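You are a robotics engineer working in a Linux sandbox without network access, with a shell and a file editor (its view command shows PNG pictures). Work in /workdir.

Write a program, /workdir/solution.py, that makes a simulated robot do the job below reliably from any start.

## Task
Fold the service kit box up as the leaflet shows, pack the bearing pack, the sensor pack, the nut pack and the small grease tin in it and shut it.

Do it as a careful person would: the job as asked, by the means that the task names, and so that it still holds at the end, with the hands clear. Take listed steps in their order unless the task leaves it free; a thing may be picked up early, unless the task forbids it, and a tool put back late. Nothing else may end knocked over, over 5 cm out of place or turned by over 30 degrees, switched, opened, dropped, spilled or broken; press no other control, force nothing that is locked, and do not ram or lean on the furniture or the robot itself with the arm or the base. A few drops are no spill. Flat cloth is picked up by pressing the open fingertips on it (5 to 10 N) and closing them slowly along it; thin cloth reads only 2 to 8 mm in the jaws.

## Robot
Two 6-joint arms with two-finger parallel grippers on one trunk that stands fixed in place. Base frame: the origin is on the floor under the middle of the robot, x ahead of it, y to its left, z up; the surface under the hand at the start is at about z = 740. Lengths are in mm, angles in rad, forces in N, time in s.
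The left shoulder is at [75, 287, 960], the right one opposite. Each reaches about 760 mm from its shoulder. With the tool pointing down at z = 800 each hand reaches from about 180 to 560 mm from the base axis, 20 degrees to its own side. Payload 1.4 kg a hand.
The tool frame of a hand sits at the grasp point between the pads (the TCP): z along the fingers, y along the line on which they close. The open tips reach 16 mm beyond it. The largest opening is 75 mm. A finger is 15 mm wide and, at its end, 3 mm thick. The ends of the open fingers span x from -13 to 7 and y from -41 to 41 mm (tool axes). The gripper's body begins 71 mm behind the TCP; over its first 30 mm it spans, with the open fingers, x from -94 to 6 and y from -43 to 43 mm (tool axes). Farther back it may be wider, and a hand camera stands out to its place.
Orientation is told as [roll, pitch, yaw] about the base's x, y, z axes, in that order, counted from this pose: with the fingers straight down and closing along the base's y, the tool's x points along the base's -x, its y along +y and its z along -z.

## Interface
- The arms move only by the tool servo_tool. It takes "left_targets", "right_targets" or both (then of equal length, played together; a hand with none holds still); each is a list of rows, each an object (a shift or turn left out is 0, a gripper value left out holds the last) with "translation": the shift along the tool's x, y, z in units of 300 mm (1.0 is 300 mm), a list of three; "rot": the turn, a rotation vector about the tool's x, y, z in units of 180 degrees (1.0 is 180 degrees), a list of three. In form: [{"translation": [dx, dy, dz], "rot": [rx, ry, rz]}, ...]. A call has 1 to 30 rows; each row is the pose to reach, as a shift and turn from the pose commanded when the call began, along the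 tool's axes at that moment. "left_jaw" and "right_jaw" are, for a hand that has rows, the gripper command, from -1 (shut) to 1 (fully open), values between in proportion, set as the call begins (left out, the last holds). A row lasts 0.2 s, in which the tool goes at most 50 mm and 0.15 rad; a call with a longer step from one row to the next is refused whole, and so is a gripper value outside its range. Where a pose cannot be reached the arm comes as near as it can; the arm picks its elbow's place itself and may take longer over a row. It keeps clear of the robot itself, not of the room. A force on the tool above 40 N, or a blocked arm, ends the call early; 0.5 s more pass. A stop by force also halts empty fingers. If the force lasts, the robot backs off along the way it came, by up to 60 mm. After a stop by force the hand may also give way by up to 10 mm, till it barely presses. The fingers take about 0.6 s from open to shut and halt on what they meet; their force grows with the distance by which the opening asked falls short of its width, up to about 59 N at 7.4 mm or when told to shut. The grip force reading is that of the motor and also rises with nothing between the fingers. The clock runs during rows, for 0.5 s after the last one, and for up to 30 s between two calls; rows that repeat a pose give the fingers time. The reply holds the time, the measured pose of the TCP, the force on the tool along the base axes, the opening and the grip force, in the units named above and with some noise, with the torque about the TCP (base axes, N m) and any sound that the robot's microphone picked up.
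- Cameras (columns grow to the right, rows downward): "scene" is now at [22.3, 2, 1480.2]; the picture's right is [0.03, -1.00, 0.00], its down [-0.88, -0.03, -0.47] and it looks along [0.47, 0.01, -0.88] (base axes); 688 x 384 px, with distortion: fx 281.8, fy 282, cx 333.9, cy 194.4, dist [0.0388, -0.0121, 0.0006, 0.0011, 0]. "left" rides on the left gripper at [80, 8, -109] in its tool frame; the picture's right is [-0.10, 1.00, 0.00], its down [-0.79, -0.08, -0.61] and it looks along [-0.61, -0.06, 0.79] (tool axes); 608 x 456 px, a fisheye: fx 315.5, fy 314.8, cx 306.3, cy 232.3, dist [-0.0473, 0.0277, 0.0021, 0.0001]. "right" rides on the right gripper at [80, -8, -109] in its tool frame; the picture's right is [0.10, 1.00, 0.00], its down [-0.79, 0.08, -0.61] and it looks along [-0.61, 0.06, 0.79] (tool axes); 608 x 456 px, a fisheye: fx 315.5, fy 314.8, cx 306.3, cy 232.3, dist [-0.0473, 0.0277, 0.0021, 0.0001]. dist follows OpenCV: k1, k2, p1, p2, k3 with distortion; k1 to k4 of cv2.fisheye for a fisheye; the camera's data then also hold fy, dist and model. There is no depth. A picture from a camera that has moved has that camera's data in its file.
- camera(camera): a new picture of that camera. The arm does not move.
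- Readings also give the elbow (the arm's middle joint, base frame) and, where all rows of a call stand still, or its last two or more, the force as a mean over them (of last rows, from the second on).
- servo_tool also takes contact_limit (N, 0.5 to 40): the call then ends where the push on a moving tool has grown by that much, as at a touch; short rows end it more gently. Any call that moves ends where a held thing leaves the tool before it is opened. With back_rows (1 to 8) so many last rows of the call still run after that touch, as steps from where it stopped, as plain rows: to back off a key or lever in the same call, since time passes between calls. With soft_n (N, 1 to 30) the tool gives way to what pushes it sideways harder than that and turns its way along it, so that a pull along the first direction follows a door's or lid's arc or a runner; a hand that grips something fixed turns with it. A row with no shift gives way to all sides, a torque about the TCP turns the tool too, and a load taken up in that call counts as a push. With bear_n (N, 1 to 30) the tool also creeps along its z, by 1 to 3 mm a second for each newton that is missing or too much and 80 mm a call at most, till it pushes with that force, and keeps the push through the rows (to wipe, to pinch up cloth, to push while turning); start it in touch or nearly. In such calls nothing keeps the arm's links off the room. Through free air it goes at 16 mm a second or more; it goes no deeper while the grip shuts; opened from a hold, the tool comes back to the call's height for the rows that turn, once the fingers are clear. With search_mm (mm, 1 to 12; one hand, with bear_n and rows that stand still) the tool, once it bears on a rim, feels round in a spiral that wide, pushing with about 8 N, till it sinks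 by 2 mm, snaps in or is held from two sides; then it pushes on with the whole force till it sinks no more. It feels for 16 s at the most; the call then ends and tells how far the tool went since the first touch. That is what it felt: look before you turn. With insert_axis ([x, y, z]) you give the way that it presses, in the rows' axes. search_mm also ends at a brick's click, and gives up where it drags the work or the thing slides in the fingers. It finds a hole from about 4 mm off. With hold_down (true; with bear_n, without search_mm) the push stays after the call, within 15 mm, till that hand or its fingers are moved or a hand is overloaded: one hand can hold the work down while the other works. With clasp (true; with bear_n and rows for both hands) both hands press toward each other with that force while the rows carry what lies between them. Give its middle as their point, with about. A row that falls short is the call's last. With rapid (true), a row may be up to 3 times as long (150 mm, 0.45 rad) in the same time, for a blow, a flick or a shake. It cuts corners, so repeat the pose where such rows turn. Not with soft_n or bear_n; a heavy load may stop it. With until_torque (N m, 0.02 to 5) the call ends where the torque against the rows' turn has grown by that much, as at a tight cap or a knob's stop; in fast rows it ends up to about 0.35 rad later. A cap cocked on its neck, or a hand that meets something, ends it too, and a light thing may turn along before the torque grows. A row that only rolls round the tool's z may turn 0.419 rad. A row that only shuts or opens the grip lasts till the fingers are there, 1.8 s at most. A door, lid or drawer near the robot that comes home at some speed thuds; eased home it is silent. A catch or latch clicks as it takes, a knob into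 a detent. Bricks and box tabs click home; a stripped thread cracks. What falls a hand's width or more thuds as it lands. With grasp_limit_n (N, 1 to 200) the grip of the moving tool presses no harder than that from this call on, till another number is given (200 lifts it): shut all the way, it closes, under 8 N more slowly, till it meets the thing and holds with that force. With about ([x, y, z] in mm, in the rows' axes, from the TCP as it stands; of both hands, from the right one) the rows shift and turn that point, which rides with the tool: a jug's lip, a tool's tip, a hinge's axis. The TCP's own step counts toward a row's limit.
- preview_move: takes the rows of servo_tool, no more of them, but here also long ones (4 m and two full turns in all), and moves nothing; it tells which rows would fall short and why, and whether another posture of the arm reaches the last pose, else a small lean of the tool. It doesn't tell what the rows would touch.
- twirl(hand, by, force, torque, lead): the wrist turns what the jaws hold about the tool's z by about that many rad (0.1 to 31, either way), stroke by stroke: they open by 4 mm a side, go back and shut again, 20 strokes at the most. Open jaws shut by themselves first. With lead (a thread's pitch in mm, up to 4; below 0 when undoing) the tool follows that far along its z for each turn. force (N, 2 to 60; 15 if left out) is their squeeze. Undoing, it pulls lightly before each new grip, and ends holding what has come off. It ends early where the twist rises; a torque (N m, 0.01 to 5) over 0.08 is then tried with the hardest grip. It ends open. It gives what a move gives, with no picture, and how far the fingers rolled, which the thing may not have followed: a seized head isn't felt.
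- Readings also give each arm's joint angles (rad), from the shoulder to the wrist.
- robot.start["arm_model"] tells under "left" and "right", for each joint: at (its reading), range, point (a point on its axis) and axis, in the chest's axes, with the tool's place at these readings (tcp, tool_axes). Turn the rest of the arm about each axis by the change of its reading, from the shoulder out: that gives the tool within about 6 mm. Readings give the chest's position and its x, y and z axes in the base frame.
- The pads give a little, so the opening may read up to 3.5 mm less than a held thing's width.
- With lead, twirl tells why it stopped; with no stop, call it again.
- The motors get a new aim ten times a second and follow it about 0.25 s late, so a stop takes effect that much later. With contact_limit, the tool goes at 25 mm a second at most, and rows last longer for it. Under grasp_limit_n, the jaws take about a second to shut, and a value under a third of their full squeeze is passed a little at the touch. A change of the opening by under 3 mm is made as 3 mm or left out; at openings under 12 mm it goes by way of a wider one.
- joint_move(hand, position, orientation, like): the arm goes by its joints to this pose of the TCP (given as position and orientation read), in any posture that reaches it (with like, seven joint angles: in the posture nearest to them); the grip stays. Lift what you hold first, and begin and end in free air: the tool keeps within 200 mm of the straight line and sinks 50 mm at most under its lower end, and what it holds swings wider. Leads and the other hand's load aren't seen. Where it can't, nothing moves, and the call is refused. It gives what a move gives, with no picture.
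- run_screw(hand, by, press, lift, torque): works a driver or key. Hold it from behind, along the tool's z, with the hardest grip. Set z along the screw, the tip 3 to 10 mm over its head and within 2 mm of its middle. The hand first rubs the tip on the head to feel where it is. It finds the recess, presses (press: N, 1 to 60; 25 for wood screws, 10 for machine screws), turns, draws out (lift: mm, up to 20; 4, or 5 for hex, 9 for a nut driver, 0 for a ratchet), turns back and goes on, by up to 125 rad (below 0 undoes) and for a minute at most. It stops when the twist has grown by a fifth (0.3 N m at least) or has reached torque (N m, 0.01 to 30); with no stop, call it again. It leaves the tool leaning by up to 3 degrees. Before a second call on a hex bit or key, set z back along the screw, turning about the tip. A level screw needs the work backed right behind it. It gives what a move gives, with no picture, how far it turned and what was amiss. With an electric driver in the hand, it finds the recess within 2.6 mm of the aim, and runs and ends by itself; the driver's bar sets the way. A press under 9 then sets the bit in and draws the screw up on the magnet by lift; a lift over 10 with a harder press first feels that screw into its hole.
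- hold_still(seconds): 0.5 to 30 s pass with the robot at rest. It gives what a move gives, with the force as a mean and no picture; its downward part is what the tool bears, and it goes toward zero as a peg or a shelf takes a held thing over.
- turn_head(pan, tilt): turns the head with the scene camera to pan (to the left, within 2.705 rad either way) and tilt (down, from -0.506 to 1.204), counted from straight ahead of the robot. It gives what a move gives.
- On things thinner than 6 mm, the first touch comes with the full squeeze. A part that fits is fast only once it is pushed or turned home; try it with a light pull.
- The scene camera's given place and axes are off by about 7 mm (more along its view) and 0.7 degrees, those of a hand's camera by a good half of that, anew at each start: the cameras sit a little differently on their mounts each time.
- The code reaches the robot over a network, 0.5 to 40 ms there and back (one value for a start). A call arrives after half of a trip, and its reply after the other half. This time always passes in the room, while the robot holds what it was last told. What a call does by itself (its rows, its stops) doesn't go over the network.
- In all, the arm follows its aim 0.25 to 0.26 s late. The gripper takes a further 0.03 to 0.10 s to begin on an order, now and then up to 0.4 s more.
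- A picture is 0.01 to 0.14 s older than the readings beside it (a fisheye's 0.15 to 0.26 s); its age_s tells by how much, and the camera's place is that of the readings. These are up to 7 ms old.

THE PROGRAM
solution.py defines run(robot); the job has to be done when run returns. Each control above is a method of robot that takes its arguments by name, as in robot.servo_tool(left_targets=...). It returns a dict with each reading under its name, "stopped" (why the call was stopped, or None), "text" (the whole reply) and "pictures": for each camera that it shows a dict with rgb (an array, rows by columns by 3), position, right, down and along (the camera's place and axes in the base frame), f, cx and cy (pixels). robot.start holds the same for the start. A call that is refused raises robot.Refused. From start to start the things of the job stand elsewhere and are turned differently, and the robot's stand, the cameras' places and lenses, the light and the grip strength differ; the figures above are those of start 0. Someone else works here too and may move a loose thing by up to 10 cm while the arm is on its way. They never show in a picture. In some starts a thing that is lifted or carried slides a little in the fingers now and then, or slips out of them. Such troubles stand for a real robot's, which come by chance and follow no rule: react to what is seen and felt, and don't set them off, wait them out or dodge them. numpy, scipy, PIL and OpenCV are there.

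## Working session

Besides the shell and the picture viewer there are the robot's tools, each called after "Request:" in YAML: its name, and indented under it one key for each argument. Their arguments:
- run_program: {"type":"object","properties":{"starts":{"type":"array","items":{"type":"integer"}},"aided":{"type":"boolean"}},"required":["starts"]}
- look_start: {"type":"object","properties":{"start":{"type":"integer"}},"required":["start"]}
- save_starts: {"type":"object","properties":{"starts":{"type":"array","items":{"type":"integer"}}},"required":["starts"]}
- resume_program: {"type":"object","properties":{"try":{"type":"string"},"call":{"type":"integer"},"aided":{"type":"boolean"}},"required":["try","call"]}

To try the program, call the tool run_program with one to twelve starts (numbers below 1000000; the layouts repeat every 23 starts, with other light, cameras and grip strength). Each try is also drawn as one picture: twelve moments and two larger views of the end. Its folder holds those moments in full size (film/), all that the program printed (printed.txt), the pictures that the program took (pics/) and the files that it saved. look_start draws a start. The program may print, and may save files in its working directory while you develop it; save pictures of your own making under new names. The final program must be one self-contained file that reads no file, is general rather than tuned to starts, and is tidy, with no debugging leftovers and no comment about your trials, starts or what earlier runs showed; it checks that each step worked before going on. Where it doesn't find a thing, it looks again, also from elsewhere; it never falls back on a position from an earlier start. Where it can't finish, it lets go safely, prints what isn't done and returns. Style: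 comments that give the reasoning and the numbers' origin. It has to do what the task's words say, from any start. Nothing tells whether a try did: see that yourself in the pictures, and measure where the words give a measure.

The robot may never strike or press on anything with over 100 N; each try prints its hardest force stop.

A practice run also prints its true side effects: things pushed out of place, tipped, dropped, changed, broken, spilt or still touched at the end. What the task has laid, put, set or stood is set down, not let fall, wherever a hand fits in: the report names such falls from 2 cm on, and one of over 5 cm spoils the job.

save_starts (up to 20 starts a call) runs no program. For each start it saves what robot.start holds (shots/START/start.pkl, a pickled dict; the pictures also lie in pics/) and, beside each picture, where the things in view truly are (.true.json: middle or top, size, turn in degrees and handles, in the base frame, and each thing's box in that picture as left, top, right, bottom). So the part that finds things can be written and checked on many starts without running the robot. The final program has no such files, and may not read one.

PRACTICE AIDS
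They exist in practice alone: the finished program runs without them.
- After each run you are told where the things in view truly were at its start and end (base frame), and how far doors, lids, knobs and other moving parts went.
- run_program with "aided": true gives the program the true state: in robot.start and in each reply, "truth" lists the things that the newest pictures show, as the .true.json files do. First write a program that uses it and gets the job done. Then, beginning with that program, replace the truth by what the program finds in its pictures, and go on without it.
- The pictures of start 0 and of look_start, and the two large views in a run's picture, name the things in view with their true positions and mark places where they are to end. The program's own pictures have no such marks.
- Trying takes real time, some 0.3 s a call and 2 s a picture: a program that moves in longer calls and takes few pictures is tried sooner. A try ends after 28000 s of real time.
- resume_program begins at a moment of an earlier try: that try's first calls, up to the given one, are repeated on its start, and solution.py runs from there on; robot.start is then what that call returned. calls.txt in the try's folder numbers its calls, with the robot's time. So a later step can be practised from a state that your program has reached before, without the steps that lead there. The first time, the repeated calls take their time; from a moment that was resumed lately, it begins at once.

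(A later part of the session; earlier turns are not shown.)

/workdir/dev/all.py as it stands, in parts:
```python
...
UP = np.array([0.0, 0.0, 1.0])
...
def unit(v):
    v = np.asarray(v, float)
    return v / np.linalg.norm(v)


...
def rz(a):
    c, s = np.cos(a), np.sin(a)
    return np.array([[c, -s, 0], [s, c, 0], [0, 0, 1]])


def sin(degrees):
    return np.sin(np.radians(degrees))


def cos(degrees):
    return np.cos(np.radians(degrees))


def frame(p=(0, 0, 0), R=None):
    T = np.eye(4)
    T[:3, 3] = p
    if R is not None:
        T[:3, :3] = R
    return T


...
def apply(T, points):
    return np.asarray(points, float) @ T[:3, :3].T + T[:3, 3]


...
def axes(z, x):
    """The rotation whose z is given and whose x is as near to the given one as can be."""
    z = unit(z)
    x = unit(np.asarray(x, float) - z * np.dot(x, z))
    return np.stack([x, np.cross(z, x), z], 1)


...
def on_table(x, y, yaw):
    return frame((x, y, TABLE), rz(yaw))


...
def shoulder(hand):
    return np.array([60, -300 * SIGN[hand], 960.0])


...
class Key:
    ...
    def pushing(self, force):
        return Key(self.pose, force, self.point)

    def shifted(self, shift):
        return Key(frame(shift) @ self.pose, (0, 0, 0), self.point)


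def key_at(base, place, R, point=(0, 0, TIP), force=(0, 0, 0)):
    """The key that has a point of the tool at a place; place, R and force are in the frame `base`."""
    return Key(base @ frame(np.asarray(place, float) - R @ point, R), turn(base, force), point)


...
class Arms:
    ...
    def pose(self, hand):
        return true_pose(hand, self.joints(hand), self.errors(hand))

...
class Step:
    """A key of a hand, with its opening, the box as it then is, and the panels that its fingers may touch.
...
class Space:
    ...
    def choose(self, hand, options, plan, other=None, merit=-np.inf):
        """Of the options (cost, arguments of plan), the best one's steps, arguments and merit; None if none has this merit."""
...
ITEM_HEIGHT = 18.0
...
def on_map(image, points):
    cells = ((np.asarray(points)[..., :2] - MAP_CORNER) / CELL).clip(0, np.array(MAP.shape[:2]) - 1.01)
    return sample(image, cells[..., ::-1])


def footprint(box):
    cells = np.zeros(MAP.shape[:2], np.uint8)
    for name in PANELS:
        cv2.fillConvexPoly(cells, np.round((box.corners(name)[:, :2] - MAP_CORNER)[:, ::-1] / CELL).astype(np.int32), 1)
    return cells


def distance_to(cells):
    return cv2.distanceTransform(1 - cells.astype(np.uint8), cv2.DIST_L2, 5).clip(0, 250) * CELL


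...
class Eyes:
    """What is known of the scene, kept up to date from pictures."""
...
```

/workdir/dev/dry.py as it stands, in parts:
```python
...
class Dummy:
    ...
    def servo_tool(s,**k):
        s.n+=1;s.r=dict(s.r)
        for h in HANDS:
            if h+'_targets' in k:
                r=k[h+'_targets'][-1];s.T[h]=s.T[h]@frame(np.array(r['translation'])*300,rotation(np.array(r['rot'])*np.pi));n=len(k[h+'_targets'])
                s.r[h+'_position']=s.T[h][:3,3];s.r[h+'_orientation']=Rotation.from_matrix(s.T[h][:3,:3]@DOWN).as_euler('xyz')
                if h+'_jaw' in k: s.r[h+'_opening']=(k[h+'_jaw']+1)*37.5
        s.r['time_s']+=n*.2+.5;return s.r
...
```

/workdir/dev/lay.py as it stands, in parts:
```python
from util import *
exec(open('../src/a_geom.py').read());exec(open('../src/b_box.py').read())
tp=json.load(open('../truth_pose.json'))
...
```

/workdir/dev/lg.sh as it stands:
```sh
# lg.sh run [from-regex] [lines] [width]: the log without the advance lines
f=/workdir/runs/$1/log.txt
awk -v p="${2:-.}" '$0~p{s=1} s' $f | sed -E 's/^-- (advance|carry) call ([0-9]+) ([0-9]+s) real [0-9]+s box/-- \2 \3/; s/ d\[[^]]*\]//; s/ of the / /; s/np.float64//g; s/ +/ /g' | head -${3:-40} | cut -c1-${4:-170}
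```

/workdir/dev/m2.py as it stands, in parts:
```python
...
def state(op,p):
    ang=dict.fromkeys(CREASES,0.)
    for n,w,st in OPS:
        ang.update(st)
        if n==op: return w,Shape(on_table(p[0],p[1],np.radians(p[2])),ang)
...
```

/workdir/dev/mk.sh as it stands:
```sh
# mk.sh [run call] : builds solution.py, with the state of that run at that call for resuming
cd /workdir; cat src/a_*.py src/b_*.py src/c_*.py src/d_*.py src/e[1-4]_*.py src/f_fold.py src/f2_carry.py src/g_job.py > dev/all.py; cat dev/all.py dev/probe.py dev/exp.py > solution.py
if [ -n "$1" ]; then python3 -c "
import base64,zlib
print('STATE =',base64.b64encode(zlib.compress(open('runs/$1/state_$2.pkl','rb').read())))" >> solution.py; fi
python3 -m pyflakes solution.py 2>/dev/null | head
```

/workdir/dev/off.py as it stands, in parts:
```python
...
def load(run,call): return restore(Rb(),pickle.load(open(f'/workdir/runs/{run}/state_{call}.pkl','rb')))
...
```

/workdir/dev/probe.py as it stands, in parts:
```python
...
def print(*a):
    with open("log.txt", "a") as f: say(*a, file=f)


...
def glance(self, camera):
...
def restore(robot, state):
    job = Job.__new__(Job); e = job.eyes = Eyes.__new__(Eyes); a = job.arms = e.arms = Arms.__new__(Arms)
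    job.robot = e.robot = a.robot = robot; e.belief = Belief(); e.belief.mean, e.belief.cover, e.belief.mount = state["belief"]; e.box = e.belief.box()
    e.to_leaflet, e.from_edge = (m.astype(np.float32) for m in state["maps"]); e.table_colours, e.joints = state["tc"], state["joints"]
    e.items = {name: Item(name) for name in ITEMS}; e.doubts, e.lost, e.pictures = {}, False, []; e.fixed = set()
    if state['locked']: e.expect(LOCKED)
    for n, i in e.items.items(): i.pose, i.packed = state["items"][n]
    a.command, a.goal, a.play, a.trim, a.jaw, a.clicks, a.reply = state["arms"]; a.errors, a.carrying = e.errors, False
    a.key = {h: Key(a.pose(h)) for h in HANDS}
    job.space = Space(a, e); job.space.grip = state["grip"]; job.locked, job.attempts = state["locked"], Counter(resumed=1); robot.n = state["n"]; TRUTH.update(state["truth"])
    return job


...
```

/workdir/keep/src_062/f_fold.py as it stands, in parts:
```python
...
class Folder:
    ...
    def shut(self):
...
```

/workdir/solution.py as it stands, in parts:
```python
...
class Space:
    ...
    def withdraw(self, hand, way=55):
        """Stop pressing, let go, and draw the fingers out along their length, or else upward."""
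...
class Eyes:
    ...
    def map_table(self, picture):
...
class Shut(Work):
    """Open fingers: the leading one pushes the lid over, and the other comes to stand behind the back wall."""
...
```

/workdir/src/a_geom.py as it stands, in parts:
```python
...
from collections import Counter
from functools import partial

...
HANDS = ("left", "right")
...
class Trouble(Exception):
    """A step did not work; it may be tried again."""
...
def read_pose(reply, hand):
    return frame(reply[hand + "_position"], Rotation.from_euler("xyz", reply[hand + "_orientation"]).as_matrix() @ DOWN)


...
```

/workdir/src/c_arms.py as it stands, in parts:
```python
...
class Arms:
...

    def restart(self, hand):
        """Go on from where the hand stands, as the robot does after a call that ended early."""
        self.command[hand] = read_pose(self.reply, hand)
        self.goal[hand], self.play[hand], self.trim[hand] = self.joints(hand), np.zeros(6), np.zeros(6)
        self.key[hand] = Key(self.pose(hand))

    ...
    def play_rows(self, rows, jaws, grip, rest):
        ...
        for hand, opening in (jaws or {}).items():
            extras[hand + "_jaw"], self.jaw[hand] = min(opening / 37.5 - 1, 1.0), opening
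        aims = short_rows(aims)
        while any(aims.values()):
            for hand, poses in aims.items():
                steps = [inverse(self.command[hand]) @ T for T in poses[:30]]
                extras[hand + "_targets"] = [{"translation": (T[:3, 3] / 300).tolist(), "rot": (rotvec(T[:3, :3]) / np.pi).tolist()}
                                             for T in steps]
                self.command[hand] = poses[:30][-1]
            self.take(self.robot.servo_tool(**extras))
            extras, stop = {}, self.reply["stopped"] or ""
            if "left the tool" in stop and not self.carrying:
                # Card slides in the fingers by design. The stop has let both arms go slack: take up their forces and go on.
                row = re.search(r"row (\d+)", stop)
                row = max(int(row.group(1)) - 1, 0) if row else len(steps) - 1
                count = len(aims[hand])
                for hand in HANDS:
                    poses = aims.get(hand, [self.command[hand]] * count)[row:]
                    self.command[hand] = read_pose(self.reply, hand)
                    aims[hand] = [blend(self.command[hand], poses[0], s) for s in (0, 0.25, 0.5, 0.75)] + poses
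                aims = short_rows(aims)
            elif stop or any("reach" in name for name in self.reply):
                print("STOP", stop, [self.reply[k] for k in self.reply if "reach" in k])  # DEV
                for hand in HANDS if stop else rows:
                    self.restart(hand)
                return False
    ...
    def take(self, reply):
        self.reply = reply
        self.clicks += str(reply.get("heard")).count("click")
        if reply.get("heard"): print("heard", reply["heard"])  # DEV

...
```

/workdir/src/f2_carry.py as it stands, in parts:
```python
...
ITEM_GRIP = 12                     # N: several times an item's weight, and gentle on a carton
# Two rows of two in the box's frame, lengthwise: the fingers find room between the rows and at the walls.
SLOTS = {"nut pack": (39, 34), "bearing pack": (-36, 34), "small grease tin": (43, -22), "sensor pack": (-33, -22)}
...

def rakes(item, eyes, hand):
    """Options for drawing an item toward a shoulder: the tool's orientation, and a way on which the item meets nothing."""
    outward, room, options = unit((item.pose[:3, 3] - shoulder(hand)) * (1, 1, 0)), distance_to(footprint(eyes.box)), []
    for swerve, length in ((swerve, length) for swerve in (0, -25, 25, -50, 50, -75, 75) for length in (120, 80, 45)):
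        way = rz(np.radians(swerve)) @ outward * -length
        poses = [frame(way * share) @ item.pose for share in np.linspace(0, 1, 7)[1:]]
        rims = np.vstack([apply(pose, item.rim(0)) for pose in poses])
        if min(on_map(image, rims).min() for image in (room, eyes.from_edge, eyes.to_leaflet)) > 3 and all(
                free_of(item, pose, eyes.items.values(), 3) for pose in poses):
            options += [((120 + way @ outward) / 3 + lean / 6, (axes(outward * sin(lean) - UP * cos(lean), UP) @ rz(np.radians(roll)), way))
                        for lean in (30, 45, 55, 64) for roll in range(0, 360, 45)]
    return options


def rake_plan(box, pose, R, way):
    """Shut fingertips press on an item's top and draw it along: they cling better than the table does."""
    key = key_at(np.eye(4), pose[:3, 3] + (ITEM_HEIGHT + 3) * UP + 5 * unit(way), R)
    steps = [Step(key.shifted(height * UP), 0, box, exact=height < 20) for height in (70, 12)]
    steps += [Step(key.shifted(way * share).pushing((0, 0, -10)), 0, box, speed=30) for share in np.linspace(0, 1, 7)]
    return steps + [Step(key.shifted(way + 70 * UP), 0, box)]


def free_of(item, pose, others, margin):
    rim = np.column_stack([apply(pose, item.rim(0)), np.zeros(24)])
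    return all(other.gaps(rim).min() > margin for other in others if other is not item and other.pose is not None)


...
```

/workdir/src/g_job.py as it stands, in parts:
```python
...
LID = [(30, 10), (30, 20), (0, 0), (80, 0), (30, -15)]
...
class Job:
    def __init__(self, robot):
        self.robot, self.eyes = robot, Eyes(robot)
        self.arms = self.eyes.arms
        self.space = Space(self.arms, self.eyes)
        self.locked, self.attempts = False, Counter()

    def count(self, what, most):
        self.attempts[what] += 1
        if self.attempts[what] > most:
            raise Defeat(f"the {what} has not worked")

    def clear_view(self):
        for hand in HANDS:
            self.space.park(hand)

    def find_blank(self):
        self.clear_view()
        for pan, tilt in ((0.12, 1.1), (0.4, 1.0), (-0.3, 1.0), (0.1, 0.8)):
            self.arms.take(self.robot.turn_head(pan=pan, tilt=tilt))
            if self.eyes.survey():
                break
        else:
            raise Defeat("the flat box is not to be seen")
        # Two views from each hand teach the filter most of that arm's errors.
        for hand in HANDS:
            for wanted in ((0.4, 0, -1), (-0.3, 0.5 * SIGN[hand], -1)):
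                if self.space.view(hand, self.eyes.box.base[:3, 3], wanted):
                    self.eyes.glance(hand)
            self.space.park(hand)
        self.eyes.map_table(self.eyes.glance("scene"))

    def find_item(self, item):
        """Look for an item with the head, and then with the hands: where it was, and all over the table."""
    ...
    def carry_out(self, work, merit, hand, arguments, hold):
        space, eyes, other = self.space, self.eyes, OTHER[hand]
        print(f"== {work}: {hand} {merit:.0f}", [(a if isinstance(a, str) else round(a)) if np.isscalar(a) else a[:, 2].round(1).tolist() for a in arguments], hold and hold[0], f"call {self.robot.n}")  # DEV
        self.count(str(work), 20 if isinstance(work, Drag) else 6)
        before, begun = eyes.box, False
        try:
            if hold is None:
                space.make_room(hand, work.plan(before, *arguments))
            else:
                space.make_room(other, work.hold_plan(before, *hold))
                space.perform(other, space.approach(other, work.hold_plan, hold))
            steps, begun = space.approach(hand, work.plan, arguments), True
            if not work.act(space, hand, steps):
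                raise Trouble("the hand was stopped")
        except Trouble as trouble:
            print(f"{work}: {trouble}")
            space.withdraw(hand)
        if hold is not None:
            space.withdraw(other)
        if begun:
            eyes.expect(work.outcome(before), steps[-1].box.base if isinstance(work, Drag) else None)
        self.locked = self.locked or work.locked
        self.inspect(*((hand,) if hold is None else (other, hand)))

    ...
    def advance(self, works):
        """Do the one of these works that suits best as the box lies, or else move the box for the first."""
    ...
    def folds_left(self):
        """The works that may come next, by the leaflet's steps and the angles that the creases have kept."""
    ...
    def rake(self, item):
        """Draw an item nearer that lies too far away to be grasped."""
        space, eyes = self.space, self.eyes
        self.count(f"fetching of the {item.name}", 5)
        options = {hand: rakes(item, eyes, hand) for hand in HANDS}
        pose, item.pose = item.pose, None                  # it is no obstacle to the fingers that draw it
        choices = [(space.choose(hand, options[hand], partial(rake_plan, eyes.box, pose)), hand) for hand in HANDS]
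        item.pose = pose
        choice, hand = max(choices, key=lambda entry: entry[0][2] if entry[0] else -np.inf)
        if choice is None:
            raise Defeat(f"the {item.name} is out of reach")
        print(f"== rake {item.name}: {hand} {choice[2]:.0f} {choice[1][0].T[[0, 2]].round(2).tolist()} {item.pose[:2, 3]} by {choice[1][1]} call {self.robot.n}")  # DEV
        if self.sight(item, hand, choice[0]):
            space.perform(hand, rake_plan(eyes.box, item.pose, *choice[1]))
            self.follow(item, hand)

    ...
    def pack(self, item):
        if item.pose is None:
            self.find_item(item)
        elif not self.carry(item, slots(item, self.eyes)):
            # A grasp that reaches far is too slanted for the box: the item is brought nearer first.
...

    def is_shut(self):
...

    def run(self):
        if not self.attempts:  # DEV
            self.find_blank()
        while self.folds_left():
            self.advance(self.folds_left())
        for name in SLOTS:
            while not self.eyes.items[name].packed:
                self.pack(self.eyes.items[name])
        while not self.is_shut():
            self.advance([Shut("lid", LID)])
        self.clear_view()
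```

```bash
cd /workdir; sh dev/lg.sh 074_start13 "." 30 190 
```

```text
-- rake call 546 1285s real 0s box [448.1 19.9 21.9]
== rake nut pack: right 29 [[-0.27, 0.96, -0.0], [0.68, 0.19, -0.71]] [ 677.1 -127.1] by [-118.4 19.5 -0. ] call 546
 #1 r 1292s 0/0 e[6 -2 2] b=41(18) l=17(44) w+=101(90)
step 0 [ 674.4 -121.7 829.4] [ 671.7 -120.5 831. ] [-0.8, -0.5, 0.2] [677.0, -134.0, 749.0]
step 1 [ 669.2 -119.9 770.6] [ 671.7 -120.5 773. ] [-0.5, 0.2, -0.4] [677.0, -134.0, 749.0]
exact [ 670.8 -121.1 769.7] [ 671.7 -120.5 773. ] [0.9, 0.2, 0.1] [677.0, -134.0, 749.0]
step 2 [ 661.5 -124.2 754.2] [ 671.7 -120.5 761. ] [-3.4, -1.6, 12.5] [677.0, -134.0, 749.0]
step 3 [ 652.2 -124.1 754.2] [ 652. -117.3 761. ] [3.1, 1.7, 6.7] [671.0, -135.0, 749.0]
step 4 [ 634.9 -124.6 754.6] [ 632.3 -114. 761. ] [3.2, 1.1, 5.6] [657.0, -136.0, 750.0]
step 5 [ 591.8 -117.7 738.6] [ 612.5 -110.8 761. ] [-1.3, -1.2, 9.3] [611.0, -110.0, 760.0]
step 6 [ 581.5 -118.4 738.6] [ 592.8 -107.5 761. ] [3.8, 2.3, 3.6] None
step 7 [ 563.6 -119.3 739. ] [ 573.1 -104.3 761. ] [4.4, -0.1, 2.3] None
step 8 [ 544.5 -118.8 739.3] [ 553.3 -101. 761. ] [4.6, 0.9, 3.5] None
step 9 [ 556.9 -102. 837.1] [ 553.3 -101. 831. ] [-0.7, 0.4, -1.2] None
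[602.7 -89.1 740. ]
```

```bash
cd /workdir; python3 - <<'E'
p='src/f2_carry.py';s=open(p).read()
a=s.index("def rakes(");b=s.index("def free_of(")
s=s[:a]+'''def rakes(item, eyes, hand):
    """Options for drawing an item toward a shoulder: the tool's orientation, and a way on which the item meets nothing."""
    outward, room, options = unit((item.pose[:3, 3] - shoulder(hand)) * (1, 1, 0)), distance_to(footprint(eyes.box)), []
    for swerve in (0, -25, 25, -50, 50, -75, 75):
        way = -rz(np.radians(swerve)) @ outward
        later = frame(STROKE * way) @ item.pose
        rim = apply(later, item.rim(0))
        if min(on_map(image, rim).min() for image in (room, eyes.from_edge, eyes.to_leaflet)) > 3 and free_of(item, later, eyes.items.values(), 3):
            options += [(40 * (1 + way @ outward) + lean / 6, (axes(outward * sin(lean) - UP * cos(lean), UP) @ rz(np.radians(roll)), way))
                        for lean in (30, 45, 55, 62, 68) for roll in range(0, 360, 45)]
    return options


def rake_plan(box, pose, R, way):
    """Shut fingertips press on an item's top and draw it along: they cling a little better than the table does."""
    key = key_at(np.eye(4), pose[:3, 3] + (ITEM_HEIGHT + 2) * UP - 8 * way, R)
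    steps = [Step(key.shifted(height * UP), 0, box, exact=height < 20) for height in (70, 10)]
    steps += [Step(key.shifted(way * far).pushing((0, 0, -press)), 0, box, speed=15) for far, press in ((0, 9), (STROKE, 9), (STROKE, 0))]
    return steps + [Step(key.shifted(way * STROKE + 70 * UP), 0, box)]


'''+s[b:]
s=s.replace('''# Two rows of two''','''STROKE = 30                        # mm: fingers that slip so far on an item's top are not yet at its edge, where it would tip
# Two rows of two''')
open(p,'w').write(s)
p='src/g_job.py';s=open(p).read()
s=s.replace('''self.count(f"fetching of the {item.name}", 5)''','''self.count(f"fetching of the {item.name}", 14)''')
open(p,'w').write(s)
E
cat > dev/exp.py <<'E'
VERBOSE += [1]
def note(self, tag, hand=None):
    k = self.arms.key[hand];r = self.arms.reply
    if tag in ("step 2", "step 3", "step 5"): print(tag, apply(self.arms.pose(hand), k.point), apply(k.pose, k.point), r[hand + '_contact_force'], FRESH.get("nut pack", {}).get("centre"))
Eyes.note = note
def once(self):
    for _ in range(4): self.rake(self.eyes.items["nut pack"]); print(self.eyes.items["nut pack"].pose[:3, 3])
Job.run = once
E
sh dev/mk.sh 068_start13 546; cd dev; cat > t5.py <<'E'
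from why import *
j=load('068_start13',546);e=j.eyes;e.to_leaflet[:]=999;e.from_edge[:]=999
for i in e.items.values(): i.pose=None
it=e.items['nut pack']
for r in range(750,660,-10):
    it.pose=pose=on_table(60+r,-300,0);o=rakes(it,e,'right');it.pose=None
    c=j.space.choose('right',o,partial(rake_plan,e.box,pose))
    print(r,c and (round(c[2]),c[1][0].T[[0,2]].round(2).tolist()))
E
python3 t5.py
```

```text
750 None
740 (0, [[0.0, -1.0, 0.0], [0.88, 0.0, -0.47]])
730 (19, [[0.0, -1.0, 0.0], [0.88, 0.0, -0.47]])
720 (24, [[-0.0, 1.0, -0.0], [0.88, 0.0, -0.47]])
710 (32, [[-0.0, 1.0, -0.0], [0.82, 0.0, -0.57]])
700 (32, [[-0.0, 1.0, -0.0], [0.82, 0.0, -0.57]])
690 (32, [[-0.0, 1.0, -0.0], [0.82, 0.0, -0.57]])
680 (34, [[-0.0, 1.0, -0.0], [0.71, 0.0, -0.71]])
670 (34, [[-0.0, 1.0, -0.0], [0.71, 0.0, -0.71]])
```

Request:
resume_program:
  try: "068_start13"
  call: 546
  aided: true

```text
start 13: the program ran to its end; ended at 1366 s after 51 calls; force stops 0; side effects: none; picture: runs/075_start13/film.png
truly, at the start (base frame, mm): service kit box middle [494.0, 169.0, 741.0], turned 6.0 degrees; bearing pack middle [600.0, -197.0, 749.0], turned 53.0 degrees; service kit box inside top [494.0, 170.0, 743.0], turned 6.0 degrees; sensor pack middle [499.0, -220.0, 749.0], turned -80.0 degrees; nut pack middle [595.0, -112.0, 749.0], turned 157.0 degrees; small grease tin middle [395.0, -93.0, 749.0], turned 143.0 degrees; service kit box left side middle [377.0, 156.0, 741.0], turned to 0.0 degrees (shut 90.0, open 0.0); service kit box left front ear middle [388.0, 54.0, 741.0], turned to -0.0 degrees (shut 90.0, open 0.0); service kit box left back ear middle [367.0, 257.0, 741.0], turned to 0.0 degrees (shut 90.0, open 0.0); service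 kit box front wall middle [505.0, 67.0, 741.0], turned to -0.0 degrees (shut 90.0, open 0.0); service kit box wall top middle [508.0, 38.0, 741.0], turned to -0.0 degrees (shut 90.0, open 0.0); service kit box inner wall middle [511.0, 10.0, 741.0], turned to -0.0 degrees (shut 90.0, open 0.0); service kit box back wall middle [483.0, 270.0, 741.0], turned to -0.0 degrees (shut 90.0, open 0.0); service kit box left lid wing middle [366.0, 358.0, 741.0], turned to 0.0 degrees (shut 90.0, open 0.0); service kit box right side middle [610.0, 181.0, 741.0], turned to 0.0 degrees (shut 90.0, open 0.0); service kit box right front ear middle [621.0, 79.0, 741.0], turned to -0.0 degrees (shut 90.0, open 0.0)
truly, at the end (base frame, mm): service kit box middle [442.0, 22.0, 741.0], turned 20.0 degrees; bearing pack middle [600.0, -197.0, 749.0], turned 53.0 degrees; service kit box inside top [442.0, 24.0, 743.0], turned 20.0 degrees; sensor pack middle [502.0, -286.0, 749.0], turned -91.0 degrees; nut pack middle [628.0, -146.0, 749.0], turned 151.0 degrees; small grease tin middle [415.0, -286.0, 749.0], turned -53.0 degrees; service kit box right front ear middle [526.0, -25.0, 767.0], turned to 89.6 degrees (shut 90.0, open 0.0); service kit box lid flap middle [381.0, 190.0, 899.0], turned to 67.9 degrees (shut 90.0, open 0.0); service kit box wall top middle [468.0, -47.0, 793.0], turned to 81.9 degrees (shut 90.0, open 0.0); service kit box front wall middle [469.0, -50.0, 767.0], turned to 89.5 degrees (shut 90.0, open 0.0); service kit box inner wall middle [467.0, -43.0, 768.0], turned to 97.3 degrees (shut 90.0, open 0.0); service kit box right side middle [528.0, 54.0, 767.0], turned to 89.8 degrees (shut 90.0, open 0.0); service kit box lid middle [388.0, 171.0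, 820.0], turned to 44.4 degrees (shut 90.0, open 0.0); service kit box left lid wing middle [312.0, 127.0, 832.0], turned to 91.9 degrees (shut 90.0, open 0.0); service kit box right lid wing middle [475.0, 187.0, 832.0], turned to 89.5 degrees (shut 90.0, open 0.0); service kit box left side middle [357.0, -9.0, 767.0], turned to 90.6 degrees (shut 90.0, open 0.0)
truly, parts that move: service kit box left side turns from 90 (shut) to 0 (open) degrees: 0 at the start, 0 to 90.6 on the way, 90.6 at the end; service kit box left front ear turns from 90 (shut) to 0 (open) degrees: -0 at the start, -0 to 89.6 on the way, 89.6 at the end; service kit box left back ear turns from 90 (shut) to 0 (open) degrees: 0 at the start, 0 to 89.6 on the way, 89.6 at the end; service kit box front wall turns from 90 (shut) to 0 (open) degrees: -0 at the start, -0 to 89.5 on the way, 89.5 at the end; service kit box wall top turns from 90 (shut) to 0 (open) degrees: -0 at the start, -0 to 81.9 on the way, 81.9 at the end; service kit box inner wall turns from 90 (shut) to 0 (open) degrees: -0 at the start, -0 to 97.3 on the way, 97.3 at the end; service kit box back wall turns from 90 (shut) to 0 (open) degrees: -0 at the start, -0 to 17.6 on the way, 17.6 at the end; service kit box left lid wing turns from 90 (shut) to 0 (open) degrees: 0 at the start, 0 to 91.9 on the way, 91.9 at the end
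DONE
end call 597 1366s real 65s cpu 3s
```

```bash
cd /workdir; sh dev/lg.sh 075_start13 "." 30 140 | grep -v "^ #\|^--"
```

```text
== rake nut pack: right 34 [[-0.27, 0.96, -0.0], [0.68, 0.19, -0.71]] [ 677.1 -127.1] by [-1. -0.3 0. ] call 546
step 2 [ 676.3 -120.9 754.5] [ 684.1 -118.5 760. ] [-3.6, -1.4, 11.4] [677.0, -134.0, 749.0]
step 3 [ 655.5 -129.7 754.9] [ 655.3 -126.6 760. ] [3.8, 1.5, 4.1] [661.0, -139.0, 749.0]
step 5 [ 658.3 -128.2 836.4] [ 655.3 -126.6 830. ] [1.7, 1.1, -0.4] [660.0, -139.0, 749.0]
[ 660.4 -126.9 740. ]
== rake nut pack: right 37 [[0.28, -0.96, 0.0], [0.48, 0.14, -0.87]] [ 660.4 -126.9] by [-1. -0.3 0. ] call 559
step 2 [ 660.6 -123. 756.9] [ 669.5 -122.2 760. ] [-0.9, 0.1, 9.1] [660.0, -139.0, 749.0]
step 3 [ 642.2 -127.3 757.7] [ 640.6 -130.5 760. ] [3.7, 0.9, 3.7] [648.0, -143.0, 749.0]
step 5 [ 644.3 -129.6 842. ] [ 640.6 -130.5 830. ] [-3.4, -1.1, -1.2] [648.0, -143.0, 749.0]
[ 650.7 -129.1 740. ]
== rake nut pack: right 37 [[-0.28, 0.96, -0.0], [0.48, 0.14, -0.87]] [ 650.7 -129.1] by [-1. -0.3 0. ] call 572
step 2 [ 649.1 -133. 755.7] [ 655.9 -128.4 760. ] [-1.4, -1.2, 11.4] [648.0, -143.0, 749.0]
step 3 [ 632.8 -138.1 756.5] [ 627.1 -136.8 760. ] [4.7, 1.0, 4.5] [637.0, -145.0, 749.0]
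step 5 [ 630.1 -136.5 833.9] [ 627.1 -136.8 830. ] [1.1, -0.2, -1.0] [636.0, -145.0, 749.0]
[ 637.1 -132.4 740. ]
== rake nut pack: right 33 [[-0.28, 0.96, -0.0], [0.48, 0.14, -0.87]] [ 637.1 -132.4] by [-1. 0.2 0. ] call 585
step 2 [ 635. -137.6 756. ] [ 644.8 -134.6 760. ] [-1.6, 0.7, 9.6] [637.0, -145.0, 749.0]
step 3 [ 619.5 -137.6 756.5] [ 615.1 -130. 760. ] [2.4, 0.1, 4.1] [628.0, -146.0, 749.0]
step 5 [ 615.9 -127.9 838.5] [ 615.1 -130. 830. ] [-0.4, 0.6, -0.8] [628.0, -146.0, 749.0]
```

```bash
cd /workdir; python3 - <<'E'
p='src/f2_carry.py';s=open(p).read()
s=s.replace("STROKE = 30 ","STROKE = 36 ")
open(p,'w').write(s)
p='src/c_arms.py';s=open(p).read()
s=s.replace('''                self.command[hand] = poses[:30][-1]
            self.take(self.robot.servo_tool(**extras))
''','''            try:
                self.take(self.robot.servo_tool(**extras))
            except self.robot.Refused as refusal:
                for hand in aims:
                    self.restart(hand, self.command[hand])
                raise Trouble(f"a move was refused: {refusal}") from None
            for hand, poses in aims.items():
                self.command[hand] = poses[:30][-1]
''')
s=s.replace('''    def restart(self, hand):
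        """Go on from where the hand stands, as the robot does after a call that ended early."""
        self.command[hand] = read_pose(self.reply, hand)
''','''    def restart(self, hand, command=None):
        """Go on from where the hand stands. After a call that ended early, that is the robot's command, too."""
        self.command[hand] = read_pose(self.reply, hand) if command is None else command
''')
open(p,'w').write(s)
p='src/g_job.py';s=open(p).read()
s=s.replace("20 if isinstance(work, Drag) else 6","24 if isinstance(work, Drag) else 8")
a=s.index("    def run(self):")
s=s[:a]+'''    def next_step(self):
        """Do the next thing that the scene calls for; False when there is none left."""
        loose = [self.eyes.items[name] for name in SLOTS if not self.eyes.items[name].packed]
        if not self.surveyed:
            self.find_blank()
        elif self.is_shut() and not loose:
            self.clear_view()
            return False
        elif self.folds_left():
            self.advance(self.folds_left())
        elif loose:
            self.pack(loose[0])
        else:
            self.advance([Shut("lid", LID)])
        return True

    def let_go(self):
        for hand in HANDS:
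            with suppress(Trouble):
                self.space.withdraw(hand)
        self.arms.carrying = False

    def undone(self):
        tasks = ["folding the box"] * (not self.locked or bool(self.folds_left()))
        tasks += [f"packing the {name}" for name, item in self.eyes.items.items() if not item.packed]
        return tasks + ["shutting the lid"] * (not self.is_shut())

    def run(self):
        while True:
            try:
                if not self.next_step():
                    return
            except Trouble as trouble:
                # Trouble between two works, on an arm's way: both hands back off before the next try.
                print(trouble)
                self.count("moving of the arms", 15)
                self.let_go()


def run(robot):
    job = Job(robot)
    try:
        job.run()
        print("The box is folded, packed and shut.")
    except Defeat as defeat:
        job.let_go()
        with suppress(Trouble):
            job.clear_view()
        print(f"Stopped, as {defeat}. Not done: {', '.join(job.undone()) or 'parking the arms'}.")
'''
s=s.replace("self.locked, self.attempts = False, Counter()","self.surveyed, self.locked, self.attempts = False, False, Counter()")
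s=s.replace('''        self.eyes.map_table(self.eyes.glance("scene"))
''','''        self.eyes.map_table(self.eyes.glance("scene"))
        self.surveyed = True
''')
open(p,'w').write(s)
p='src/a_geom.py';s=open(p).read()
s=s.replace("from functools import partial","from contextlib import suppress\nfrom functools import partial")
open(p,'w').write(s)
p='dev/probe.py';s=open(p).read()
s=s.replace('job.locked, job.attempts = state["locked"], Counter(resumed=1)','job.surveyed, job.locked, job.attempts = True, state["locked"], Counter()')
open(p,'w').write(s)
E
echo "STOP_AT = None" > dev/exp.py; sh dev/mk.sh; python3 -c "import ast;ast.parse(open('solution.py').read())"
```

```text
(no output)
```

Request:
run_program:
  starts: [1,2,3,5,6,7,8,9,11,12,15,16]
  aided: true

```text
start 1: the program ran to its end; ended at 1008 s after 463 calls; force stops 0; side effects: none; picture: runs/076_start1/film.png
truly, at the start (base frame, mm): service kit box middle [389.0, 69.0, 741.0], turned -3.0 degrees; bearing pack middle [422.0, -259.0, 749.0], turned 171.0 degrees; service kit box inside top [389.0, 71.0, 743.0], turned -3.0 degrees; sensor pack middle [522.0, -142.0, 749.0], turned 13.0 degrees; nut pack middle [259.0, -225.0, 749.0], turned 166.0 degrees; small grease tin middle [281.0, -153.0, 749.0], turned -7.0 degrees; service kit box left side middle [272.0, 75.0, 741.0], turned to 0.0 degrees (shut 90.0, open 0.0); service kit box left front ear middle [267.0, -28.0, 741.0], turned to -0.0 degrees (shut 90.0, open 0.0); service kit box left back ear middle [277.0, 176.0, 741.0], turned to 0.0 degrees (shut 90.0, open 0.0); service kit box front wall middle [384.0, -33.0, 741.0], turned to -0.0 degrees (shut 90.0, open 0.0); service kit box wall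 top middle [383.0, -62.0, 741.0], turned to -0.0 degrees (shut 90.0, open 0.0); service kit box back wall middle [394.0, 171.0, 741.0], turned to -0.0 degrees (shut 90.0, open 0.0); service kit box inner wall middle [382.0, -90.0, 741.0], turned to -0.0 degrees (shut 90.0, open 0.0); service kit box left lid wing middle [292.0, 276.0, 741.0], turned to 0.0 degrees (shut 90.0, open 0.0); service kit box right side middle [506.0, 64.0, 741.0], turned to 0.0 degrees (shut 90.0, open 0.0); service kit box right front ear middle [501.0, -39.0, 741.0], turned to -0.0 degrees (shut 90.0, open 0.0)
truly, at the end (base frame, mm): service kit box middle [404.0, 53.0, 742.0], turned -12.0 degrees; bearing pack middle [422.0, -259.0, 749.0], turned 171.0 degrees; service kit box inside top [405.0, 54.0, 743.0], turned -12.0 degrees; sensor pack middle [515.0, -195.0, 749.0], turned 90.0 degrees; nut pack middle [259.0, -225.0, 749.0], turned 166.0 degrees; small grease tin middle [281.0, -153.0, 749.0], turned -7.0 degrees; service kit box back wall middle [426.0, 153.0, 742.0], turned to -0.0 degrees (shut 90.0, open 0.0); service kit box left back ear middle [352.0, 140.0, 773.0], turned to 86.7 degrees (shut 90.0, open 0.0); service kit box lid middle [446.0, 248.0, 741.0], turned to 0.0 degrees (shut 90.0, open 0.0); service kit box right back ear middle [484.0, 112.0, 770.0], turned to 87.1 degrees (shut 90.0, open 0.0); service kit box left lid wing middle [343.0, 273.0, 742.0], turned to 0.1 degrees (shut 90.0, open 0.0); service kit box inner wall middle [373.0, -94.0, 761.0], turned to 50.6 degrees (shut 90.0, open 0.0); service kit box left front ear middle [321.0, -6.0, 773.0], turned to 86.9 degrees (shut 90.0, open 0.0); service kit box wall top middle [377.0, -76.0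, 742.0], turned to 0.0 degrees (shut 90.0, open 0.0); service kit box right front ear middle [452.0, -36.0, 770.0], turned to 82.1 degrees (shut 90.0, open 0.0); service kit box front wall middle [383.0, -47.0, 742.0], turned to 0.3 degrees (shut 90.0, open 0.0)
truly, parts that move: service kit box left side turns from 90 (shut) to 0 (open) degrees: 0 at the start, 0 to 139.4 on the way, 76.5 at the end; service kit box left front ear turns from 90 (shut) to 0 (open) degrees: -0 at the start, -6.7 to 149.5 on the way, 86.9 at the end; service kit box left back ear turns from 90 (shut) to 0 (open) degrees: 0 at the start, -6.8 to 150.3 on the way, 86.7 at the end; service kit box front wall turns from 90 (shut) to 0 (open) degrees: -0 at the start, -1.2 to 14.1 on the way, 0.3 at the end; service kit box wall top turns from 90 (shut) to 0 (open) degrees: -0 at the start, -0.9 to 14.2 on the way, 0 at the end; service kit box back wall turns from 90 (shut) to 0 (open) degrees: -0 at the start, -1.1 to 8.3 on the way, -0 at the end; service kit box inner wall turns from 90 (shut) to 0 (open) degrees: -0 at the start, -0 to 105.3 on the way, 50.6 at the end; service kit box left lid wing turns from 90 (shut) to 0 (open) degrees: 0 at the start, 0 to 0.2 on the way, 0.1 at the end
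FAILED Defeat('the sweep of the front has not worked') 
end call 463 1008s real 1228s cpu 80s

start 2: the program ran to its end; ended at 1582 s after 721 calls; force stops 0; side effects: none; picture: runs/076_start2/film.png
truly, at the start (base frame, mm): service kit box middle [472.0, 182.0, 741.0], turned -32.0 degrees; bearing pack middle [637.0, -164.0, 749.0], turned -4.0 degrees; service kit box inside top [473.0, 183.0, 743.0], turned -32.0 degrees; sensor pack middle [464.0, -260.0, 749.0], turned 78.0 degrees; nut pack middle [406.0, -94.0, 749.0], turned 171.0 degrees; small grease tin middle [497.0, -92.0, 749.0], turned 0.0 degrees; service kit box left front ear middle [318.0, 156.0, 741.0], turned to -0.0 degrees (shut 90.0, open 0.0); service kit box inner wall middle [388.0, 46.0, 741.0], turned to -0.0 degrees (shut 90.0, open 0.0); service kit box wall top middle [403.0, 70.0, 741.0], turned to -0.0 degrees (shut 90.0, open 0.0); service kit box front wall middle [418.0, 94.0, 741.0], turned to -0.0 degrees (shut 90.0, open 0.0); service kit box left side middle [372.0, 243.0, 741.0], turned to 0.0 degrees (shut 90.0, open 0.0); service kit box right front ear middle [518.0, 33.0, 741.0], turned to -0.0 degrees (shut 90.0, open 0.0); service kit box left back ear middle [425.0, 330.0, 741.0], turned to 0.0 degrees (shut 90.0, open 0.0); service kit box right side middle [572.0, 120.0, 741.0], turned to 0.0 degrees (shut 90.0, open 0.0); service kit box back wall middle [525.0, 269.0, 741.0], turned to -0.0 degrees (shut 90.0, open 0.0); service kit box right back ear middle [625.0, 207.0, 741.0], turned to 0.0 degrees (shut 90.0, open 0.0)
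truly, at the end (base frame, mm): service kit box middle [398.0, 42.0, 741.0], turned -10.0 degrees; bearing pack middle [378.0, 32.0, 752.0], turned 79.0 degrees; service kit box inside top [399.0, 44.0, 743.0], turned -10.0 degrees; sensor pack middle [434.0, -182.0, 749.0], turned 0.0 degrees; nut pack middle [432.0, 79.0, 752.0], turned 79.0 degrees; small grease tin middle [434.0, 13.0, 752.0], turned 152.0 degrees; service kit box right front ear middle [447.0, -41.0, 768.0], turned to 89.6 degrees (shut 90.0, open 0.0); service kit box wall top middle [386.0, -30.0, 793.0], turned to 80.0 degrees (shut 90.0, open 0.0); service kit box front wall middle [385.0, -33.0, 767.0], turned to 89.5 degrees (shut 90.0, open 0.0); service kit box inner wall middle [386.0, -26.0, 769.0], turned to 99.1 degrees (shut 90.0, open 0.0); service kit box right side middle [489.0, 27.0, 767.0], turned to 88.8 degrees (shut 90.0, open 0.0); service kit box left side middle [308.0, 58.0, 767.0], turned to 88.8 degrees (shut 90.0, open 0.0); service kit box lid flap middle [437.0, 261.0, 883.0], turned to 68.2 degrees (shut 90.0, open 0.0); service kit box right back ear middle [474.0, 105.0, 768.0], turned to 86.6 degrees (shut 90.0, open 0.0); service kit box left lid wing middle [341.0, 218.0, 834.0], turned to 90.7 degrees (shut 90.0, open 0.0); service kit box left back ear middle [349.0, 126.0, 768.0], turned to 88.6 degrees (shut 90.0, open 0.0)
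truly, parts that move: service kit box left front ear turns from 90 (shut) to 0 (open) degrees: -0 at the start, -28 to 149.9 on the way, 89.6 at the end; service kit box inner wall turns from 90 (shut) to 0 (open) degrees: -0 at the start, -0.1 to 122.5 on the way, 99.1 at the end; service kit box wall top turns from 90 (shut) to 0 (open) degrees: -0 at the start, -0 to 81.7 on the way, 80 at the end; service kit box front wall turns from 90 (shut) to 0 (open) degrees: -0 at the start, -0.1 to 90.8 on the way, 89.5 at the end; service kit box left side turns from 90 (shut) to 0 (open) degrees: 0 at the start, 0 to 148.4 on the way, 88.8 at the end; service kit box right front ear turns from 90 (shut) to 0 (open) degrees: -0 at the start, -1.5 to 149.8 on the way, 89.6 at the end; service kit box left back ear turns from 90 (shut) to 0 (open) degrees: 0 at the start, -28.4 to 149.9 on the way, 88.6 at the end; service kit box right side turns from 90 (shut) to 0 (open) degrees: 0 at the start, 0 to 135 on the way, 88.8 at the end
FAILED Defeat('the carrying of the sensor pack has not worked') 
end call 721 1582s real 1798s cpu 212s

start 3: the program ran to its end; ended at 1961 s after 845 calls; force stops 0; side effects: none; picture: runs/076_start3/film.png
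truly, at the start (base frame, mm): service kit box middle [486.0, 263.0, 741.0], turned -24.0 degrees; bearing pack middle [651.0, -109.0, 749.0], turned 101.0 degrees; service kit box inside top [486.0, 265.0, 743.0], turned -24.0 degrees; sensor pack middle [559.0, -204.0, 749.0], turned 7.0 degrees; nut pack middle [579.0, -5.0, 749.0], turned 26.0 degrees; small grease tin middle [674.0, 45.0, 749.0], turned 93.0 degrees; service kit box left front ear middle [337.0, 218.0, 741.0], turned to -0.0 degrees (shut 90.0, open 0.0); service kit box left side middle [379.0, 311.0, 741.0], turned to 0.0 degrees (shut 90.0, open 0.0); service kit box front wall middle [444.0, 170.0, 741.0], turned to -0.0 degrees (shut 90.0, open 0.0); service kit box wall top middle [432.0, 144.0, 741.0], turned to -0.0 degrees (shut 90.0, open 0.0); service kit box inner wall middle [420.0, 118.0, 741.0], turned to -0.0 degrees (shut 90.0, open 0.0); service kit box left back ear middle [421.0, 404.0, 741.0], turned to 0.0 degrees (shut 90.0, open 0.0); service kit box back wall middle [528.0, 357.0, 741.0], turned to -0.0 degrees (shut 90.0, open 0.0); service kit box right front ear middle [550.0, 122.0, 741.0], turned to -0.0 degrees (shut 90.0, open 0.0); service kit box right side middle [593.0, 215.0, 741.0], turned to 0.0 degrees (shut 90.0, open 0.0); service kit box left lid wing middle [471.0, 492.0, 741.0], turned to 0.0 degrees (shut 90.0, open 0.0)
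truly, at the end (base frame, mm): service kit box middle [437.0, -8.0, 741.0], turned -5.0 degrees; bearing pack middle [609.0, -53.0, 749.0], turned 104.0 degrees; service kit box inside top [437.0, -7.0, 743.0], turned -5.0 degrees; sensor pack middle [559.0, -204.0, 749.0], turned 7.0 degrees; nut pack middle [479.0, 20.0, 752.0], turned 85.0 degrees; small grease tin middle [391.0, -197.0, 749.0], turned 14.0 degrees; service kit box right side middle [529.0, -16.0, 767.0], turned to 88.6 degrees (shut 90.0, open 0.0); service kit box wall top middle [431.0, -82.0, 793.0], turned to 78.4 degrees (shut 90.0, open 0.0); service kit box right back ear middle [507.0, 60.0, 768.0], turned to 88.6 degrees (shut 90.0, open 0.0); service kit box inner wall middle [431.0, -78.0, 769.0], turned to 100.6 degrees (shut 90.0, open 0.0); service kit box front wall middle [430.0, -85.0, 767.0], turned to 89.6 degrees (shut 90.0, open 0.0); service kit box back wall middle [446.0, 91.0, 752.0], turned to 24.9 degrees (shut 90.0, open 0.0); service kit box right lid wing middle [541.0, 162.0, 816.0], turned to 84.5 degrees (shut 90.0, open 0.0); service kit box left back ear middle [381.0, 71.0, 767.0], turned to 89.0 degrees (shut 90.0, open 0.0); service kit box left side middle [346.0, 0.0, 767.0], turned to 90.3 degrees (shut 90.0, open 0.0); service kit box lid middle [453.0, 176.0, 798.0], turned to 4.4 degrees (shut 90.0, open 0.0)
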